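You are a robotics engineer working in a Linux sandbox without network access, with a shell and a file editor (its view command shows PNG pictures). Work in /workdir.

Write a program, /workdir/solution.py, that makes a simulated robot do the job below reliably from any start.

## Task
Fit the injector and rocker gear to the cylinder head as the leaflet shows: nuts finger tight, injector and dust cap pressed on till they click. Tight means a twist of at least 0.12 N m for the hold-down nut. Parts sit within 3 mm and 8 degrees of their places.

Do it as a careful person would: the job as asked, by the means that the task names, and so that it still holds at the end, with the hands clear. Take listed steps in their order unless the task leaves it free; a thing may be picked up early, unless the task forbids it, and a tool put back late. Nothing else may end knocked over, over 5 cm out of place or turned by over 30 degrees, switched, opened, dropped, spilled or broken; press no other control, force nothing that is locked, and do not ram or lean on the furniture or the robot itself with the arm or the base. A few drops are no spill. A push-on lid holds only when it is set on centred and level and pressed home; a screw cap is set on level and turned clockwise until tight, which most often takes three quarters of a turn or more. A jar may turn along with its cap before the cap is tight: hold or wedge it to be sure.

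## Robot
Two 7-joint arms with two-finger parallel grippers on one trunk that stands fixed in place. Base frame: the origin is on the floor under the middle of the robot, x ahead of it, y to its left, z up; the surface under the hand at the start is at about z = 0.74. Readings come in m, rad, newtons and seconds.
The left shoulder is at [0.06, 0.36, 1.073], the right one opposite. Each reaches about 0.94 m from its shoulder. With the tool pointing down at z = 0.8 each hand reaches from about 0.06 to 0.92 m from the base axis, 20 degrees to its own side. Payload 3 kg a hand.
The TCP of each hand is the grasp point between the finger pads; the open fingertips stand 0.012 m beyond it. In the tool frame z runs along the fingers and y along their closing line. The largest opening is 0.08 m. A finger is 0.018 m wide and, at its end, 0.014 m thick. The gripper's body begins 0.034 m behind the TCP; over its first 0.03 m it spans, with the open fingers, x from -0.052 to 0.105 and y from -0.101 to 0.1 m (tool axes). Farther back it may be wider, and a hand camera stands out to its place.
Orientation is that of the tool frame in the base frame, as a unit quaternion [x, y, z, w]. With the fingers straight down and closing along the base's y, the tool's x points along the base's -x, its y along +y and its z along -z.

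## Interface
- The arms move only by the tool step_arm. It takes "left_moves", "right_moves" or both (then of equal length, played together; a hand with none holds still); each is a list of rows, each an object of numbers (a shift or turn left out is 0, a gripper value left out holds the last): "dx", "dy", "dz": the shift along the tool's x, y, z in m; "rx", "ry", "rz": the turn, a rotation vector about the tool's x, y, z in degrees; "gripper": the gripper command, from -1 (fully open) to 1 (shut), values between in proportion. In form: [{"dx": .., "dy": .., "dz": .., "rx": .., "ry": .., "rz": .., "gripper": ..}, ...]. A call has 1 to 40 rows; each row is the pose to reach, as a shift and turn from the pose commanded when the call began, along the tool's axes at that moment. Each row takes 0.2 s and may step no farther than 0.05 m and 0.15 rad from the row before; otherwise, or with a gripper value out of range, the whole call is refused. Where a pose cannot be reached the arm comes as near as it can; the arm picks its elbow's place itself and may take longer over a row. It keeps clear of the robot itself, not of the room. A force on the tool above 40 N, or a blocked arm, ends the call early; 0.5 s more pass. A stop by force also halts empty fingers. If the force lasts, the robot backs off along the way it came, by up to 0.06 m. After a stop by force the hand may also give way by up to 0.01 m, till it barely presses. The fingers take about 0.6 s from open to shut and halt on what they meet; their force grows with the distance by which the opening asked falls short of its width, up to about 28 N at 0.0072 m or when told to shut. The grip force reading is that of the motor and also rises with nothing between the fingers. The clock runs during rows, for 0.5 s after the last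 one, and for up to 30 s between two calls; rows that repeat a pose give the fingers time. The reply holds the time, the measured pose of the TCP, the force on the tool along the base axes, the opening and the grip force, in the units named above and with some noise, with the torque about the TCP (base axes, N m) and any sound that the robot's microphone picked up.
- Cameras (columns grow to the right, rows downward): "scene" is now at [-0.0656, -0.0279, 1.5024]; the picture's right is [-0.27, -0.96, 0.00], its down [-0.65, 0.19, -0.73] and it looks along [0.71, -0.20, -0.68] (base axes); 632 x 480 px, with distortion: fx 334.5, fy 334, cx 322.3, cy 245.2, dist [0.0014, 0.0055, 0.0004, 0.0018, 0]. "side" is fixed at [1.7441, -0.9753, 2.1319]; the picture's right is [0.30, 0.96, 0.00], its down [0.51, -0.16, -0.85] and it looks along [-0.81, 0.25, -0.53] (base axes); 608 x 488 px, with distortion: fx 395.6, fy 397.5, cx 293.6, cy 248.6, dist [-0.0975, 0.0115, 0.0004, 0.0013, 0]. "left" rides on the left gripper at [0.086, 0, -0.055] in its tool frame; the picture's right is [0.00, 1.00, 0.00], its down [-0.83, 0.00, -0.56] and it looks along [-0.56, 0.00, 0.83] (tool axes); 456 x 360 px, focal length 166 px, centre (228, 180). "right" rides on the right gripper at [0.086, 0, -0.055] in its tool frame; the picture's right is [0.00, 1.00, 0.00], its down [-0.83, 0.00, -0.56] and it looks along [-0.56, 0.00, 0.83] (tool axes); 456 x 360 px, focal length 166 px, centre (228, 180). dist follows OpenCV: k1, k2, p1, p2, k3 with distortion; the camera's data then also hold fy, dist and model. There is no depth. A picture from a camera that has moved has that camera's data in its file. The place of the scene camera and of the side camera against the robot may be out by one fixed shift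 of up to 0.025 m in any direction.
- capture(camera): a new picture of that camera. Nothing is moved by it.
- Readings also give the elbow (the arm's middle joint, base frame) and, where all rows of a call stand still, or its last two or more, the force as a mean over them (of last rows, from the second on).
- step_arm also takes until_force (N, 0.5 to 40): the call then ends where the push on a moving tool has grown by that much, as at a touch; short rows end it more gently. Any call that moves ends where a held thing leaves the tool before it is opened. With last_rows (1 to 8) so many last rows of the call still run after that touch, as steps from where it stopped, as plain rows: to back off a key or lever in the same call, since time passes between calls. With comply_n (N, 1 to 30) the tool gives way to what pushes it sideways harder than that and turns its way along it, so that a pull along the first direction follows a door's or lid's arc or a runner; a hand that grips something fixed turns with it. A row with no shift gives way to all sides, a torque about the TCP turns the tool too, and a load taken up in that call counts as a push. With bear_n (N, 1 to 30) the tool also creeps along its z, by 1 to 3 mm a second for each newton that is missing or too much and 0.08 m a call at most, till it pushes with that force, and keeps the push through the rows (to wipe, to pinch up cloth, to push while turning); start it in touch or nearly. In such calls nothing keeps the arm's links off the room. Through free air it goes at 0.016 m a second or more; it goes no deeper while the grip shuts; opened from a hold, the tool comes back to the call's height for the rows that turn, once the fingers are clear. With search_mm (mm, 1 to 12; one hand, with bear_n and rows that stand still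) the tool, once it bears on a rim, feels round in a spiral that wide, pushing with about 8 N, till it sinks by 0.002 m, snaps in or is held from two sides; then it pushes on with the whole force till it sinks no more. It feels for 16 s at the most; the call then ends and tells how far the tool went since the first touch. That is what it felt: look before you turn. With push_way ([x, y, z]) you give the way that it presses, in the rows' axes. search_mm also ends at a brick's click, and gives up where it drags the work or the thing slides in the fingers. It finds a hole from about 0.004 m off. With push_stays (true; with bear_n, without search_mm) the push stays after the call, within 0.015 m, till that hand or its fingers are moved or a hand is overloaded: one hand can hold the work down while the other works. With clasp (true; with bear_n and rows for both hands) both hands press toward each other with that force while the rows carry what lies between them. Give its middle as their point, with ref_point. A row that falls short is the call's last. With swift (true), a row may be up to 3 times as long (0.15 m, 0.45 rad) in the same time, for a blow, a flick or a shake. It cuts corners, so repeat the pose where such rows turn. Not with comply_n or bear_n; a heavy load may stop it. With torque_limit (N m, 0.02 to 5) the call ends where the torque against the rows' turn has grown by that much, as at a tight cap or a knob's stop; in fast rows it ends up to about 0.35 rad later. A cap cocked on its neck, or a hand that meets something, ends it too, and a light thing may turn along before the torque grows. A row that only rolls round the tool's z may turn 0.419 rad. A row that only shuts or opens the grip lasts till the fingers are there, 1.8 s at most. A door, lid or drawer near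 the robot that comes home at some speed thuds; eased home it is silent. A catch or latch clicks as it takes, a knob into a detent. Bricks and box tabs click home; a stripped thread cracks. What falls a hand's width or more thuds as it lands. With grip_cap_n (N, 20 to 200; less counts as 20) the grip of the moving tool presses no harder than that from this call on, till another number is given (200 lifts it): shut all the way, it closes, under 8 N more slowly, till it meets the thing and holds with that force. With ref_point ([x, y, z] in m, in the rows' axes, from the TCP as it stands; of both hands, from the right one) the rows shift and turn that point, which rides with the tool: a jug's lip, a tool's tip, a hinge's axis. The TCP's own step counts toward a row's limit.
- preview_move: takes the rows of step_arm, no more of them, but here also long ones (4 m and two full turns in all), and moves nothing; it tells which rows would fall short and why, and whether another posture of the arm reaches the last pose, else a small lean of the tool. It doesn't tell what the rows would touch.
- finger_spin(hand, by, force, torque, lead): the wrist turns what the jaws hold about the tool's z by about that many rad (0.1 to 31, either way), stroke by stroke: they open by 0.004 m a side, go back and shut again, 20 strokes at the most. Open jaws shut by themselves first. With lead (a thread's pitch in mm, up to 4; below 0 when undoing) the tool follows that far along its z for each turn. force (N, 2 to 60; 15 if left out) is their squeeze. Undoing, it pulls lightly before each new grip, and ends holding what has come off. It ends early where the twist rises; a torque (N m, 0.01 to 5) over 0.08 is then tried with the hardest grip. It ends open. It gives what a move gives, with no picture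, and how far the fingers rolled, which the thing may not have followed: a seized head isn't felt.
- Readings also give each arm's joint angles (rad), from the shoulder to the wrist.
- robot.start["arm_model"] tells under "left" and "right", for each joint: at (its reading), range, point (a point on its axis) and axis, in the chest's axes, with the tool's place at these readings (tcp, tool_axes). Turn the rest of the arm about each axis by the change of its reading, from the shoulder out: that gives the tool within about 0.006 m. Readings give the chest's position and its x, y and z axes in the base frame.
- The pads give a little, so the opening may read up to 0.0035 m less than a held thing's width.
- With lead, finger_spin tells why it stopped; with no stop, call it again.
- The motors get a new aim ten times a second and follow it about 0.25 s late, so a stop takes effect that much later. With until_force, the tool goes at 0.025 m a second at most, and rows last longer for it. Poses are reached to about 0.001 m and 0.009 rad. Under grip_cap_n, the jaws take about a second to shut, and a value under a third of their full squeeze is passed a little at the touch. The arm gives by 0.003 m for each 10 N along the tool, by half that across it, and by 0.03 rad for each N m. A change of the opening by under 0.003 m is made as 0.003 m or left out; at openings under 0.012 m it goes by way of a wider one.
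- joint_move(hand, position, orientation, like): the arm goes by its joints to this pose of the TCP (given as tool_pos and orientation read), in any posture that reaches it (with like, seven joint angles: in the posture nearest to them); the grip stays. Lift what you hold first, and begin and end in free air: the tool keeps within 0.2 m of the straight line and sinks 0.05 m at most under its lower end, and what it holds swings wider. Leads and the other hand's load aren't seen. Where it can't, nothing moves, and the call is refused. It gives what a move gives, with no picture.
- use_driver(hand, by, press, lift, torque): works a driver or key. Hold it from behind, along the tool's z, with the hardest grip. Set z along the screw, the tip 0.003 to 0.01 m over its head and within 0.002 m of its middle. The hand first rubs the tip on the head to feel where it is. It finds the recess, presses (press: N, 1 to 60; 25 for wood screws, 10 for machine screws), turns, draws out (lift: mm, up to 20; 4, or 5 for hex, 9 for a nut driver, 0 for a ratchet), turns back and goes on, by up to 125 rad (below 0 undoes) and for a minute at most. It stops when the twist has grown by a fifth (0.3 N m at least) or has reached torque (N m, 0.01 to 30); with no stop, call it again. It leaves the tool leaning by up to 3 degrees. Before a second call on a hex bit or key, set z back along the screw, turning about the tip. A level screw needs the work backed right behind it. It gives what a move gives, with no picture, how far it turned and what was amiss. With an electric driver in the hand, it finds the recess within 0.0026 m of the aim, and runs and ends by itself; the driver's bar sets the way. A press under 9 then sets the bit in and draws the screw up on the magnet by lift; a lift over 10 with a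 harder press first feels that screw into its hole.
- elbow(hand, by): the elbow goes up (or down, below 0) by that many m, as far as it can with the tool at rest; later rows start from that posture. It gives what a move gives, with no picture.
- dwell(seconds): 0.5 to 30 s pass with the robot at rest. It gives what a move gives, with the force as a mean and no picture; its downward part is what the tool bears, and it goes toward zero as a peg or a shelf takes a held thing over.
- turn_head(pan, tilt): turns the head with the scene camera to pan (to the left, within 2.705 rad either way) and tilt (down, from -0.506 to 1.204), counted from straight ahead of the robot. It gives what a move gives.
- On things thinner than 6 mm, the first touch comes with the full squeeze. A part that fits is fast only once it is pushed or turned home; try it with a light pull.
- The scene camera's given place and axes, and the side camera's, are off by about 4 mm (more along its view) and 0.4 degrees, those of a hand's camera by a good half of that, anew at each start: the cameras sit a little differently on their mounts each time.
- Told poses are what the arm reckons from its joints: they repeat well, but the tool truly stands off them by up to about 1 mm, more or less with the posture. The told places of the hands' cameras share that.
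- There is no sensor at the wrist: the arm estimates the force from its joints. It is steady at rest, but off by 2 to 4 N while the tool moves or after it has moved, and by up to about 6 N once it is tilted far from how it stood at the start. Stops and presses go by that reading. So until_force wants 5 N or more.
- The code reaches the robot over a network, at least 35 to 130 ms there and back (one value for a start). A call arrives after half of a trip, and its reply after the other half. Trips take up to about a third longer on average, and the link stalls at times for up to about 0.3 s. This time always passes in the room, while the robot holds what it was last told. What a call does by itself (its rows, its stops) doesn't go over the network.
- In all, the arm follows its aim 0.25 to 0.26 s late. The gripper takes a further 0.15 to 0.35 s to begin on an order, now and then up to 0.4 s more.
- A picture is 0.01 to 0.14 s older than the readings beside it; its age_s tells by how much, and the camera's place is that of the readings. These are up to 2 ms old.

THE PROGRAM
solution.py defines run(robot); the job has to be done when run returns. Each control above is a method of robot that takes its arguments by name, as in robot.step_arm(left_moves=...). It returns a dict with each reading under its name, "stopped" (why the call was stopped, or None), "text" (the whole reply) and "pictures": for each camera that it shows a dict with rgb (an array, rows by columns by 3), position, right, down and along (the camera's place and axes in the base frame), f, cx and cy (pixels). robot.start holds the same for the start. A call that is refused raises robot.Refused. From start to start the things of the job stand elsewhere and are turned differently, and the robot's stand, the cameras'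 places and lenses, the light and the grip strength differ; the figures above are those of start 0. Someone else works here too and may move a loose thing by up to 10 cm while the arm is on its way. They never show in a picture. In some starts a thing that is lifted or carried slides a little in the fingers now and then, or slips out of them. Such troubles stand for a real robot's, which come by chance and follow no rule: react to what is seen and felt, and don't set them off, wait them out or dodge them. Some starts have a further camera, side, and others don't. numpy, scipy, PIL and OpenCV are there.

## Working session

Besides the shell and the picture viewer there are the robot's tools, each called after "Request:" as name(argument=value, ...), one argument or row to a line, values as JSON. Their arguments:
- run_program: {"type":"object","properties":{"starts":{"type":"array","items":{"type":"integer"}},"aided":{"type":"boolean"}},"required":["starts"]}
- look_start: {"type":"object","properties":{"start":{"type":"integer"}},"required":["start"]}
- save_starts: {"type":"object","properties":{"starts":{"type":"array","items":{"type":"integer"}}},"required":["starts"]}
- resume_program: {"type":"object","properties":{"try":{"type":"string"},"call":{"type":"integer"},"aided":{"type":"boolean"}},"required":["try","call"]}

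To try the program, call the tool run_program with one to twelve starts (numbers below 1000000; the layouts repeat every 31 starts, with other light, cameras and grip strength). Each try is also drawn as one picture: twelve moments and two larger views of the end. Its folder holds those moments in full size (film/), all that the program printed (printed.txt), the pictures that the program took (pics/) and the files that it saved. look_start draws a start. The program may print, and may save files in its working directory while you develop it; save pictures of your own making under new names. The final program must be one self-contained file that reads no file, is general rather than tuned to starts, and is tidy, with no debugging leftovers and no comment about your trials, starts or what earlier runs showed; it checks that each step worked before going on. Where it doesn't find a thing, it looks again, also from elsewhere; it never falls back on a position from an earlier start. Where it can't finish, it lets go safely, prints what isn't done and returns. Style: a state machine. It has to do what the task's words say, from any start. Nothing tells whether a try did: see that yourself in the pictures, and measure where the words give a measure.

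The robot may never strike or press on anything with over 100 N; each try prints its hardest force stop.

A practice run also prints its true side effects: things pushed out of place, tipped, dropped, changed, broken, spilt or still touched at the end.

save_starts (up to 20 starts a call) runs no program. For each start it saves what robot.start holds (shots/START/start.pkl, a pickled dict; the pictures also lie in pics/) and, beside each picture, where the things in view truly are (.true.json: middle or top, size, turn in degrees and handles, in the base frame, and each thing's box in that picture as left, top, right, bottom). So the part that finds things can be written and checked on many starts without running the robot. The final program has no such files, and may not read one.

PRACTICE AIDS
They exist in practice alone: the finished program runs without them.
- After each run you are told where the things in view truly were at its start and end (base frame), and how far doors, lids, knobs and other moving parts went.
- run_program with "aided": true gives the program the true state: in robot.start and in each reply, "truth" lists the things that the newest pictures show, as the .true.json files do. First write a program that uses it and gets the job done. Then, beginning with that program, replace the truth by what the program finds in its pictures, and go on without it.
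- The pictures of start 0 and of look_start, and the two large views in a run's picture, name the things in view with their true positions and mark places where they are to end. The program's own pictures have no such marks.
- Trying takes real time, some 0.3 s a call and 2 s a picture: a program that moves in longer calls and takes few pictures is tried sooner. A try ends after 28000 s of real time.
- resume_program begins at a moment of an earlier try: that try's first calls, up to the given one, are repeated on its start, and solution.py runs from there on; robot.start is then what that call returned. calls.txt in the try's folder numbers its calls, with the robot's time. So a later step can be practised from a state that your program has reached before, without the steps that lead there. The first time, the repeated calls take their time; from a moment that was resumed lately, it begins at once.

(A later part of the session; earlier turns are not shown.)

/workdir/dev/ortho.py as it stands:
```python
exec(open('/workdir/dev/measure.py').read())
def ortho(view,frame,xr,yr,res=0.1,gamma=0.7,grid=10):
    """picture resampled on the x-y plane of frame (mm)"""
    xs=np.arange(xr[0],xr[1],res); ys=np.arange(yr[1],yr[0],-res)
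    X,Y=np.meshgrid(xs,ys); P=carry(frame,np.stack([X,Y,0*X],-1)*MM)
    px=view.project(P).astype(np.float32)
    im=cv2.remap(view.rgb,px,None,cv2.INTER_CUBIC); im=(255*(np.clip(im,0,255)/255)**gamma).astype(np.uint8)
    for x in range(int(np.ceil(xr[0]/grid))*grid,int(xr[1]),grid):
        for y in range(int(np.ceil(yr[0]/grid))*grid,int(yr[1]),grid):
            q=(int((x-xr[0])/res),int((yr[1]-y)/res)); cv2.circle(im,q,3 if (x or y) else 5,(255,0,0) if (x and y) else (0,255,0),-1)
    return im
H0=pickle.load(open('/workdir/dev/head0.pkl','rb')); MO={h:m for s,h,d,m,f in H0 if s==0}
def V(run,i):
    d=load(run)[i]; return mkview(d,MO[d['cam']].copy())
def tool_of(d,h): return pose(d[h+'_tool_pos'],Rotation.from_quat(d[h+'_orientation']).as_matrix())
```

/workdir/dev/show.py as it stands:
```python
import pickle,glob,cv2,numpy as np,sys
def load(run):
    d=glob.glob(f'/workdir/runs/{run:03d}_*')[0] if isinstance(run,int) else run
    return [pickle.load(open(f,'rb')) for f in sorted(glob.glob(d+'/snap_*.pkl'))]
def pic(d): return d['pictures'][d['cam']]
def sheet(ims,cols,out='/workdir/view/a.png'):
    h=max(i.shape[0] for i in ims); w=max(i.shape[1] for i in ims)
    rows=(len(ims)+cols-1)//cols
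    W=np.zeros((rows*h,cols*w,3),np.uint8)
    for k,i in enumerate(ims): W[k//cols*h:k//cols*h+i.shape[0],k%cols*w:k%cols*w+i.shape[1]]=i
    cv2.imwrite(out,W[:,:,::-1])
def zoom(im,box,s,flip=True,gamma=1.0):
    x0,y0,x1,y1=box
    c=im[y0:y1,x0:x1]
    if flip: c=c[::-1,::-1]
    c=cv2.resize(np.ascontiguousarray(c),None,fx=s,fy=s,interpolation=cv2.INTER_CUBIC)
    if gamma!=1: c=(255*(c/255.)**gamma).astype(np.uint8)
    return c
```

```bash
cd /workdir && cat dev/m_head.py dev/m_parts.py; ls runs runs/008_start0 shots/0 shots/0/pics; cat shots/0/pics/000_scene.true.json | head -c 2500
```

```text
exec(open('/workdir/dev/measure.py').read())
D=dict(bx0=-83,bx1=103,by=69.5,br=14,top=104,boss=31.5,bossz=123,bore=19,sx=75.5,sy=34,stud=9,studz=198,padx0=61,padx1=92,pady=54,padz=120,
 px=-66,post=24,postz=141,sstud=9.5,sstudz=168,vy=34,lf=14,ln=-38,rf=38,rn=-14,ret=28,retz=147,rett=3,tip=7.3,tipz=157,hx=-70,hy=56,hd=14.5,plx0=-92,plx1=112,ply=108,plz=10,hfx=90,
 ox0=-90,ox1=110,oy=76,orad=20,oz=106,ho=21)
def build(d):
    g=type('o',(),d)
    S=[box(g.ox0,g.ox1,-g.oy,g.oy,g.oz-10,g.oz,g.orad),box(g.plx0,g.plx1,-g.ply,g.ply,0,g.plz),rod(g.boss,g.top-3,g.bossz),box(g.padx0,g.padx1,-g.pady,g.pady,g.top-3,g.padz),
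       rod(g.post,g.top-3,g.postz,g.px),rod(g.sstud,g.postz,g.sstudz,g.px)]
    S+=[rod(g.stud,g.padz,g.studz,g.sx,s*g.sy) for s in (1,-1)]
    H=[box(g.ox0+1,g.ox1-1,-g.oy+1,g.oy-1,10,g.oz-10,20)]
    for x,y in ((g.lf,g.vy),(g.ln,g.vy),(g.rf,-g.vy),(g.rn,-g.vy)):
        S+=[rod(g.ret,g.retz-g.rett,g.retz,x,y),rod(g.tip,g.retz,g.tipz,x,y)]; H.append(rod(28,100,g.retz-g.rett,x,y,corners=12))
    return FrozenShape(S,[rim(g.bore,g.bossz)]+[rim(g.hd,g.oz,x,s*g.hy) for s in (1,-1) for x in (g.hx,)],H,2.5e-3)
if __name__=='__main__':
  free=[k for k in D if k not in('hfx','rett','top','bx0','bx1','by','br','ho')]
  out=[]
  for st,h,xy in ((0,'right',(0.639,-0.2094)),(0,'left',(0.639,-0.2094)),(10,'right',(0.635,0.0)),(10,'left',(0.635,0))):
    V=[mkview(d) for d in load(f'runs/008_start{st}') if d['cam']==h and d['tag']=='head']
    if st==0 and h=='right': V+=[mkview(load(6)[i]) for i in (9,12,13,14,15,16,18)]
    f=pose((*xy,0.74)); mo=CAMERA_MOUNT.copy()
    if st==10:
        best=[]
        for dx in range(-30,31,4):
          for dy in range(-30,31,4):
            FrozenShape.memo={}; sh=build(D) if not best else sh
            e=Edges(V[0],sh,shift(dx/1e3,dy/1e3)@f,1.5); best.append(((e.strength**2*e.size).sum(),dx,dy))
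        _,dx,dy=max(best); f=shift(dx/1e3,dy/1e3)@f
    _,sh,F,mo=measure(build,D,[],V,f,mo,(5e-3,5e-3,1e-3,1e-5,1e-5,0.05),reaches=(8,6,5,4,3,2))
    d,sh,F,mo=measure(build,D,free,V,F[0],mo,(5e-3,5e-3,1e-5,1e-5,1e-5,0.05),dsig=3,reaches=(4,3,3,2,2,1.5),jit=0.2e-3)
    out.append((st,h,d,mo,F[0]))
    if len(out)==1: sheet([overlay(V[k],sh,F[k],700) for k in (0,1,3,4)],2)
  pickle.dump(out,open('dev/head0.pkl','wb'))
exec(open('/workdir/dev/ortho.py').read())
S=load(7); S6=load(6)
def G(d): return type('o',(),d)
def rocker(d):
    g=G(d); L=64
    So=[box(-g.hx,g.hx,-g.hy,g.hy,0,g.hz,2),rod(g.disc,-g.dy,g.dy,0,g.dz,ALONG_Y),
     Solid([(g.tip,g.tipb),(-10,g.rootb),(-10,g.roott),(g.tip+6,g.tipt),(g.tip,g.tipt2)],-g.ay,g.ay,ALONG_Y),
     Solid([(10,g.trb),(g.tail,g.tb),(g.tail,g.tt),(10,g.trt)],-g.ay,g.ay,ALONG_Y),
     rod(g.scr,5,g.scrz,g.sx),rod(g.lock,g.tt,g.lockz,g.sx),rod(g.foot,g.footz,g.footz+4,g.fx)]
    return FrozenShape(So,[rim(g.hole,g.hz)])
def clamp(d):
    g=G(d); return FrozenShape([rod(g.big,0,g.h),rod(g.small,0,g.h,g.sx),box(-56,-12,-g.by,g.by,0,g.bh)],[rim(g.bhole,g.h),rim(g.shole,g.h,g.sx)])
def bridge(d):
    g=G(d); return FrozenShape([box(-g.l,g.l,-g.w,g.w,0,g.h,g.r),rod(g.disc,g.h,g.dh)])
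def ped(d):
    g=G(d); return FrozenShape([box(-g.l,g.l,-g.w,g.w,0,g.h),box(-g.l,g.l,g.ri,g.ro,g.h,g.rh),box(-g.l,g.l,-g.ro,-g.ri,g.h,g.rh)],[rim(g.hole,g.h,s*g.hx) for s in (1,-1)])
def nut(d):
    g=G(d); return FrozenShape([rod(g.fl,0,g.fh),rod(g.ac,g.fh,g.h,corners=6)],[rim(g.hole,g.h)],spacing=1e-3)
def cap(d):
    g=G(d); return FrozenShape([rod(g.d,0,g.h)],spacing=1e-3)
def inj(d):
    g=G(d); return FrozenShape([rod(g.col,g.c0,g.c1),rod(g.body,g.c1,g.b1),rod(g.th,g.b1,g.top),rod(g.tube,-4,g.c0)])
J=[(rocker,dict(hx=11.5,hy=14,hz=24,disc=17,dy=16.5,dz=14,tip=-70,tipb=16,rootb=10,roott=22,tipt=23,tipt2=20,ay=7,trb=9,tail=42.5,tb=12,tt=21,trt=22,scr=9,scrz=30,sx=36,lock=14,lockz=26,foot=12,footz=7,fx=-64,hole=11),[S6[i] for i in (19,20,21,22,23,24,25,26,28)],pose((0.657,-0.4545,0.748),(0,0,2*DEG))),
(clamp,dict(big=33.5,h=12,small=25,sx=-66,by=8,bh=11.9,bhole=21,shole=11),S[10:17],pose((0.418,-0.025,0.74),(0,0,-12*DEG))@shift(0.0305)),
(bridge,dict(l=34,w=7.5,h=13,r=6,disc=14,dh=14),S6[24:29]+[S6[19],S6[20],S6[23]],pose((0.63,-0.525,0.748),(0,0,-17*DEG))),
(ped,dict(l=52,w=16.5,h=40,ri=13,ro=16.4,rh=43,hole=11,hx=34),S6[29:34],pose((0.382,-0.535,0.74),(0,0,85*DEG))),
(nut,dict(fl=20,fh=2,ac=17,h=13,hole=10),S[0:7],pose((0.547,0.192,0.74),(0,0,-171*DEG))),
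(cap,dict(d=18,h=15),S[7:10],pose((0.587,0.07,0.748))),
(inj,dict(col=26,c0=84,c1=102,body=19,b1=146,th=12,top=158,tube=28),S[17:19]+[S[40]],pose((0.694,0.081,0.752)))]
ims=[]
for b,D,sn,f in J:
    print('==',b.__name__); Vs=[mkview(d) for d in sn]; mo=MO[sn[0]['cam']]
    kw=dict(mount_sig=(2e-4,)*3+(3e-4,)*3,jit=2e-4)
    _,sh,F,_=measure(b,D,[],Vs,f,mo,(3e-3,3e-3,1e-3,1e-5,1e-5,0.5),reaches=(5,4,3,2),**kw)
    d,sh,F,_=measure(b,D,list(D),Vs,F[0],mo,(3e-3,3e-3,1e-3,1e-5,1e-5,0.1),dsig=1.5,reaches=(3,3,2,2,1.5),**kw)
    ims+=[overlay(Vs[k],sh,F[k],400,pad=6) for k in (0,2)]
sheet(ims,5)
runs:
003_start4
004_start0
005_start0
006_start0
007_start0
008_start0
008_start10
008_start14
008_start17

runs/008_start0:
calls.txt
film
film.png
pics
printed.txt
snap_000.pkl
snap_001.pkl
snap_002.pkl
snap_003.pkl
snap_004.pkl
snap_005.pkl
snap_006.pkl
snap_007.pkl
snap_008.pkl
snap_009.pkl
snap_010.pkl
snap_011.pkl
snap_012.pkl
snap_013.pkl
snap_014.pkl
snap_015.pkl
snap_016.pkl
snap_017.pkl
snap_018.pkl
snap_019.pkl
snap_020.pkl
snap_021.pkl
solution.py

shots/0:
pics
start.pkl

shots/0/pics:
000_left.json
000_left.png
000_left.true.json
000_right.json
000_right.png
000_right.true.json
000_scene.json
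000_scene.png
000_scene.true.json
000_side.json
000_side.png
000_side.true.json
{"time_s": 0.0, "things": [{"name": "injector clamp", "centre": [0.418, -0.025, 0.746], "size": [0.035, 0.096, 0.012], "yaw": -102.0, "tilt": 0, "foot_top_z": [0.74, 0.752], "box": [266, 327, 280, 364]}, {"name": "valve bridge", "centre": [0.897, -0.543, 0.747], "size": [0.015, 0.068, 0.014], "yaw": 156.0, "tilt": 0, "foot_top_z": [0.74, 0.754], "box": [376, 202, 394, 207]}, {"name": "long rocker arm", "centre": [0.658, -0.367, 0.76], "size": [0.033, 0.137, 0.03], "yaw": 105.0, "tilt": 11, "foot_top_z": [0.733, 0.787], "box": [350, 240, 379, 263]}, {"name": "valve bridge", "centre": [0.63, -0.525, 0.755], "size": [0.015, 0.068, 0.014], "yaw": 73.0, "tilt": 0, "foot_top_z": [0.748, 0.762], "box": [409, 241, 417, 258]}, {"name": "short rocker arm", "centre": [0.644, -0.455, 0.763], "size": [0.033, 0.113, 0.03], "yaw": -88.0, "tilt": 0, "foot_top_z": [0.748, 0.778], "box": [382, 235, 402, 262]}, {"name": "rocker pedestal", "centre": [0.382, -0.535, 0.761], "size": [0.104, 0.033, 0.043], "yaw": 85.0, "tilt": 0, "foot_top_z": [0.74, 0.783], "box": [438, 295, 482, 319]}, {"name": "new injector", "centre": [0.694, 0.081, 0.831], "size": [0.027, 0.027, 0.158], "yaw": -90.0, "tilt": 0, "foot_top_z": [0.752, 0.909], "box": [207, 235, 221, 258]}, {"name": "dust cap", "centre": [0.587, 0.07, 0.755], "size": [0.018, 0.018, 0.015], "yaw": -174.0, "tilt": 0, "foot_top_z": [0.748, 0.763], "box": [225, 296, 232, 304]}, {"name": "hold-down nut", "centre": [0.688, 0.199, 0.747], "size": [0.02, 0.02, 0.013], "yaw": -164.0, "tilt": 0, "foot_top_z": [0.74, 0.753], "box": [179, 282, 187, 290]}, {"name": "hold-down nut", "centre": [0.582, -0.07, 0.754], "size": [0.02, 0.02, 0.013], "yaw": -115.0, "tilt": 0, "foot_top_z":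 [0.748, 0.761], "box": [275, 287, 282, 295]}, {"name": "hold-down nut", "centre": [0.547, 0.192, 0.747], "size": [0.02, 0.02, 0.013], "yaw": -171.0, "tilt": 0, "foot_top_z": [0.74, 0.753], "box": [180, 320, 189, 328]}, {"name": "head kit board", "centre": [0.611, -0.466, 0.749], "size": [0.23, 0.2, 0.018], "yaw": -88.0, "tilt": 0, "foot_top_z": [0.74, 0.758], "box": [354, 232, 447, 291]}, {"name": "head kit board", "centre": [0.643, 0.027, 0.788], "size": [0.2, 0.19, 0.096], "yaw": -90.0, "tilt": 0, "foot_top_z": [0.74, 0.836], "box": [207, 253, 281, 318]}, {"name": "leaflet", "centre": [0.929, 0.109, 0.873], "size": [0.42, 0.193, 0.265], "yaw": -84.0, "tilt": 0, "foot_top_z": [0.74, 1.005], "box": [114, 144, 275, 266]}]}
```

View /workdir/start0/pics/000_scene.png

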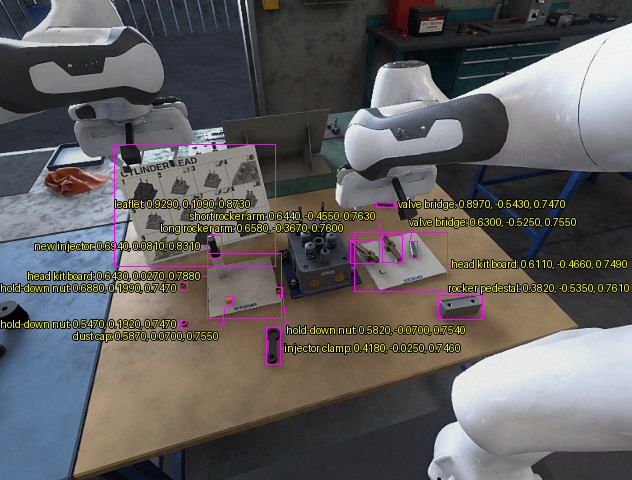

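```bash
cd /workdir && python3 -c "
import sys; sys.path.insert(0,'dev')
from show import *
S=load('runs/008_start0')
sheet([pic(d)['rgb'][::-1,::-1] for d in S if d['tag']=='survey'],4)
print([ (d['cam'],d[d['cam']+'_tool_pos']) for d in S])
print(S[0].keys())
import pickle
st=pickle.load(open('shots/0/start.pkl','rb'))
print(st.keys()); print(st['arm_model'])
"
```

```text
[('left', [0.4689, 0.3597, 1.0402]), ('right', [0.4693, -0.621, 1.04]), ('left', [0.7607, 0.3595, 1.0588]), ('right', [0.7606, -0.6196, 1.0408]), ('left', [0.7596, 0.1199, 1.0603]), ('right', [0.7599, -0.3813, 1.0393]), ('left', [0.4714, 0.1203, 1.0404]), ('right', [0.4697, -0.3804, 1.0395]), ('right', [0.469, -0.13, 1.0389]), ('right', [0.7597, -0.131, 1.0604]), ('right', [0.6398, -0.2732, 1.1007]), ('right', [0.5494, -0.315, 0.9798]), ('right', [0.6683, -0.214, 0.979]), ('right', [0.6393, -0.2539, 0.9797]), ('right', [0.6896, -0.3347, 1.02]), ('right', [0.6081, -0.2638, 1.0004]), ('left', [0.635, -0.151, 1.0994]), ('left', [0.548, -0.1125, 0.9807]), ('left', [0.6382, -0.1889, 0.9787]), ('left', [0.6382, -0.1738, 0.98]), ('left', [0.6891, -0.0939, 1.0204]), ('left', [0.6091, -0.1636, 1.0007])]
dict_keys(['stopped', 'text', 'time', 'left_tool_pos', 'left_orientation', 'left_wrist_force', 'left_ft_torque', 'left_width', 'left_grasp_force', 'left_joint angles', 'left_elbow', 'right_tool_pos', 'right_orientation', 'right_wrist_force', 'right_ft_torque', 'right_width', 'right_grasp_force', 'right_joint angles', 'right_elbow', "left joints allow a turn about the tool's z of", "right joints allow a turn about the tool's z of", 'chest position', 'chest axes', 'head pan, tilt', 'truth', 'pictures', 'taken', 'tag', 'cam'])
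dict_keys(['stopped', 'text', 'time', 'left_tool_pos', 'left_orientation', 'left_wrist_force', 'left_ft_torque', 'left_width', 'left_grasp_force', 'left_joint angles', 'left_elbow', 'right_tool_pos', 'right_orientation', 'right_wrist_force', 'right_ft_torque', 'right_width', 'right_grasp_force', 'right_joint angles', 'right_elbow', 'chest position', 'chest axes', 'head pan, tilt', 'pictures', 'arm_model'])
{'left': {'at': [0.25656, 0.22951, 0.09442, 1.54043, -0.02164, 1.37288, 0.35308], 'range': [[-2.86234, 2.86234], [-1.72788, 1.72788], [-2.86234, 2.86234], [0.10472, 3.03687], [-2.86234, 2.86234], [-0.57596, 3.12414], [-3.64774, 2.07694]], 'point': [[0.06, 0.36, 0.0], [0.06, 0.36, 0.0], [0.1295, 0.3418, 0.3077], [0.2049, 0.3139, 0.289], [0.5741, 0.1799, 0.2943], [0.5741, 0.1799, 0.2943], [0.6566, 0.1495, 0.1873]], 'axis': [[0.0, 0.0, -1.0], [0.2538, 0.9673, 0.0], [-0.22, 0.0577, -0.9738], [0.3414, 0.9397, -0.0214], [-0.9201, 0.3388, 0.1968], [0.3455, 0.9384, -0.0002], [0.0003, 0.0, 1.0]], 'slides': [False, False, False, False, False, False, False], 'tcp': [0.6566, 0.1495, 0.0873], 'tool_axes': [[-1.0, -0.0004, 0.0003], [-0.0004, 1.0, 0.0], [-0.0003, 0.0, -1.0]]}, 'right': {'at': [0.04939, -0.43214, 0.08308, 2.4953, 0.03927, 1.07792, 0.10559], 'range': [[-2.86234, 2.86234], [-1.72788, 1.72788], [-2.86234, 2.86234], [0.10472, 3.03687], [-2.86234, 2.86234], [-0.57596, 3.12414], [-3.64774, 2.07694]], 'point': [[0.06, -0.36, 0.0], [0.06, -0.36, 0.0], [-0.0722, -0.3665, 0.2869], [0.002, -0.356, 0.3214], [0.3768, -0.3128, 0.2121], [0.3768, -0.3128, 0.2121], [0.4643, -0.3035, 0.1051]], 'axis': [[0.0, 0.0, 1.0], [-0.0493, 0.9988, 0.0], [-0.4183, -0.0207, 0.9081], [-0.1244, 0.9916, -0.0347], [0.8758, 0.0933, -0.4736], [-0.106, 0.9944, -0.0002], [-0.0004, -0.0003, -1.0]], 'slides':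 [False, False, False, False, False, False, False], 'tcp': [0.4642, -0.3036, 0.0051], 'tool_axes': [[-1.0, -0.0006, 0.0004], [-0.0006, 1.0, -0.0003], [-0.0004, -0.0003, -1.0]]}}
```

View /workdir/view/a.png

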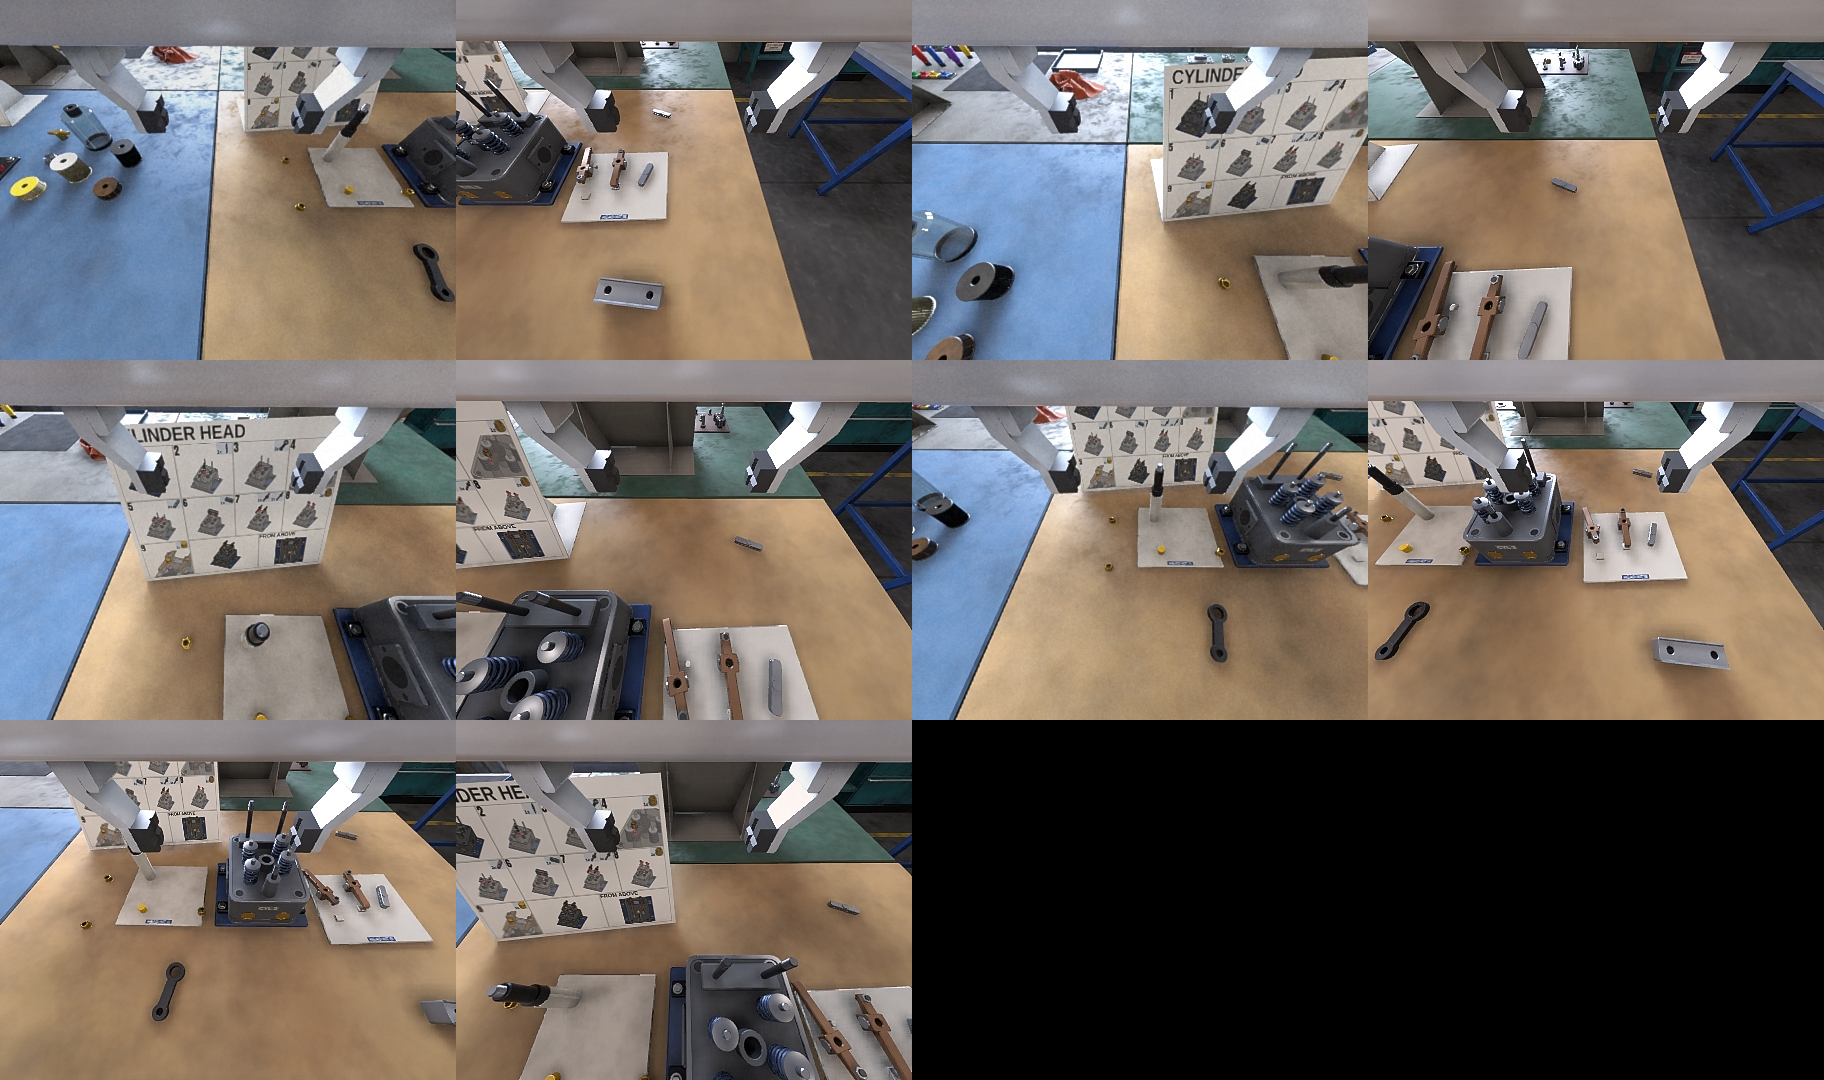

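```bash
cd /workdir && python3 -c "
import pickle,numpy as np
H=pickle.load(open('dev/head0.pkl','rb'))
for k in H[0][2]: print(k,np.round([h[2][k] for h in H],1),end='; ')
"; time python3 dev/m_parts.py | grep -v -e '^mount' -e '^jit'
```

```text
bx0 [-83 -83 -83 -83]; bx1 [103 103 103 103]; by [69.5 69.5 69.5 69.5]; br [14 14 14 14]; top [104 104 104 104]; boss [31.7 32.  32.  32.1]; bossz [123.4 122.9 121.9 121.8]; bore [19.  18.5 18.4 18.1]; sx [75.6 75.4 75.8 75.8]; sy [34.  34.  34.1 34.1]; stud [9.1 8.6 8.7 8.2]; studz [199.1 199.3 198.2 198.3]; padx0 [60.8 60.8 59.1 59.6]; padx1 [92.7 92.1 93.6 95.4]; pady [54.  53.3 53.7 53.8]; padz [120.9 120.5 117.7 117.3]; px [-66.3 -66.3 -66.4 -66.4]; post [24.3 24.2 24.3 24.4]; postz [142.  141.5 140.7 140.8]; sstud [9.5 9.5 9.3 9.6]; sstudz [168.8 167.4 169.5 166.9]; vy [33.9 33.9 34.  34. ]; lf [13.7 13.8 13.7 13.9]; ln [-38.3 -38.3 -38.4 -38.4]; rf [37.8 37.7 37.7 38. ]; rn [-14.2 -14.3 -14.3 -14.2]; ret [28.3 28.5 28.4 28.7]; retz [147.1 146.6 145.9 145.7]; rett [3 3 3 3]; tip [7.3 7.1 7.3 7.2]; tipz [157.4 156.3 156.1 155.2]; hx [-70.4 -70.4 -70.5 -70.5]; hy [56.  55.8 56.  56. ]; hd [14.6 14.4 14.4 14.2]; plx0 [-92.3 -92.2 -92.9 -92.6]; plx1 [112.  111.  112.9 112.9]; ply [108.  107.6 108.6 107.8]; plz [7.9 8.7 4.  3.1]; hfx [90 90 90 90]; ox0 [-90.1 -90.2 -90.1 -90.2]; ox1 [109.9 109.6 110.1 109.9]; oy [76.  76.2 76.2 76.2]; orad [17.7 18.4 17.6 17.5]; oz [103.5 103.2 101.8 102.1]; ho [21 21 21 21]; == rocker
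pose [ 657.1  -453.78  747.76] [0.   0.   1.86] sd [0.11 0.11 0.23]

pose [ 657.67 -453.7   748.19] [0.  0.  2.1] sd [0.12 0.11 0.33]
hx=11.64(0.09) hy=13.80(0.09) hz=22.22(0.26) disc=17.06(0.28) dy=16.12(0.11) dz=11.75(0.33) tip=-71.07(0.19) tipb=16.52(0.40) rootb=10.08(0.40) roott=21.38(0.31) tipt=22.80(0.32) tipt2=20.52(0.42) ay=7.48(0.04) trb=9.82(0.52) tail=41.74(0.20) tb=14.02(0.47) tt=19.88(0.41) trt=21.36(0.38) scr=7.97(0.23) scrz=29.19(0.31) sx=34.84(0.14) lock=12.59(0.21) lockz=25.60(0.32) foot=12.45(0.61) footz=6.88(0.59) fx=-64.39(0.32) hole=10.62(0.20)
== clamp
pose [448.27 -31.99 738.83] [ -0.     0.   -12.46] sd [0.11 0.12 0.2 ]

pose [448.26 -32.07 739.4 ] [ -0.     0.   -12.47] sd [0.15 0.12 0.25]
big=34.51(0.14) h=10.88(0.12) small=25.65(0.14) sx=-65.97(0.16) by=7.98(0.08) bh=10.73(0.16) bhole=20.76(0.20) shole=10.92(0.19)
== bridge
pose [ 629.17 -524.73  746.3 ] [ -0.     0.   -17.41] sd [0.12 0.11 0.27]

pose [ 629.17 -524.61  747.39] [ -0.     0.   -17.23] sd [0.12 0.11 0.36]
l=33.90(0.15) w=7.45(0.06) h=11.25(0.29) r=5.50(0.36) disc=13.89(0.18) dh=14.15(0.34)
== ped
pose [ 381.52 -534.72  737.13] [-0.    0.   84.71] sd [0.13 0.14 0.25]

pose [ 381.59 -534.85  737.66] [-0.    0.   84.63] sd [0.12 0.14 0.54]
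l=50.82(0.15) w=15.70(0.20) h=40.67(0.45) ri=13.50(0.05) ro=15.69(0.06) rh=42.94(0.46) hole=11.47(0.23) hx=33.58(0.17)
== nut
pose [546.96 191.34 738.57] [ -0.    -0.   160.89] sd [0.13 0.16 0.26]

pose [546.87 191.29 738.82] [ -0.  -0. 160.] sd [0.13 0.16 0.35]
fl=18.98(0.26) fh=2.22(0.28) ac=17.36(0.18) h=12.56(0.28) hole=9.75(0.24)
== cap
pose [586.28  69.58 747.31] [-0.    0.   38.39] sd [0.59 0.27 0.49]

pose [586.    69.53 747.42] [-0.    0.   38.58] sd [0.58 0.28 0.55]
d=16.59(0.26) h=14.49(0.37)
== inj
pose [693.39  81.23 750.68] [0.   0.   3.81] sd [0.3  0.24 0.26]

pose [693.16  81.26 750.69] [0.   0.   3.44] sd [0.44 0.24 0.62]
col=26.10(0.23) c0=84.80(0.51) c1=101.96(0.50) body=19.21(0.16) b1=145.76(0.53) th=11.38(0.18) top=157.33(0.55) tube=28.89(0.28)
real	0m5.035s
user	0m5.785s
sys	0m0.265s
```

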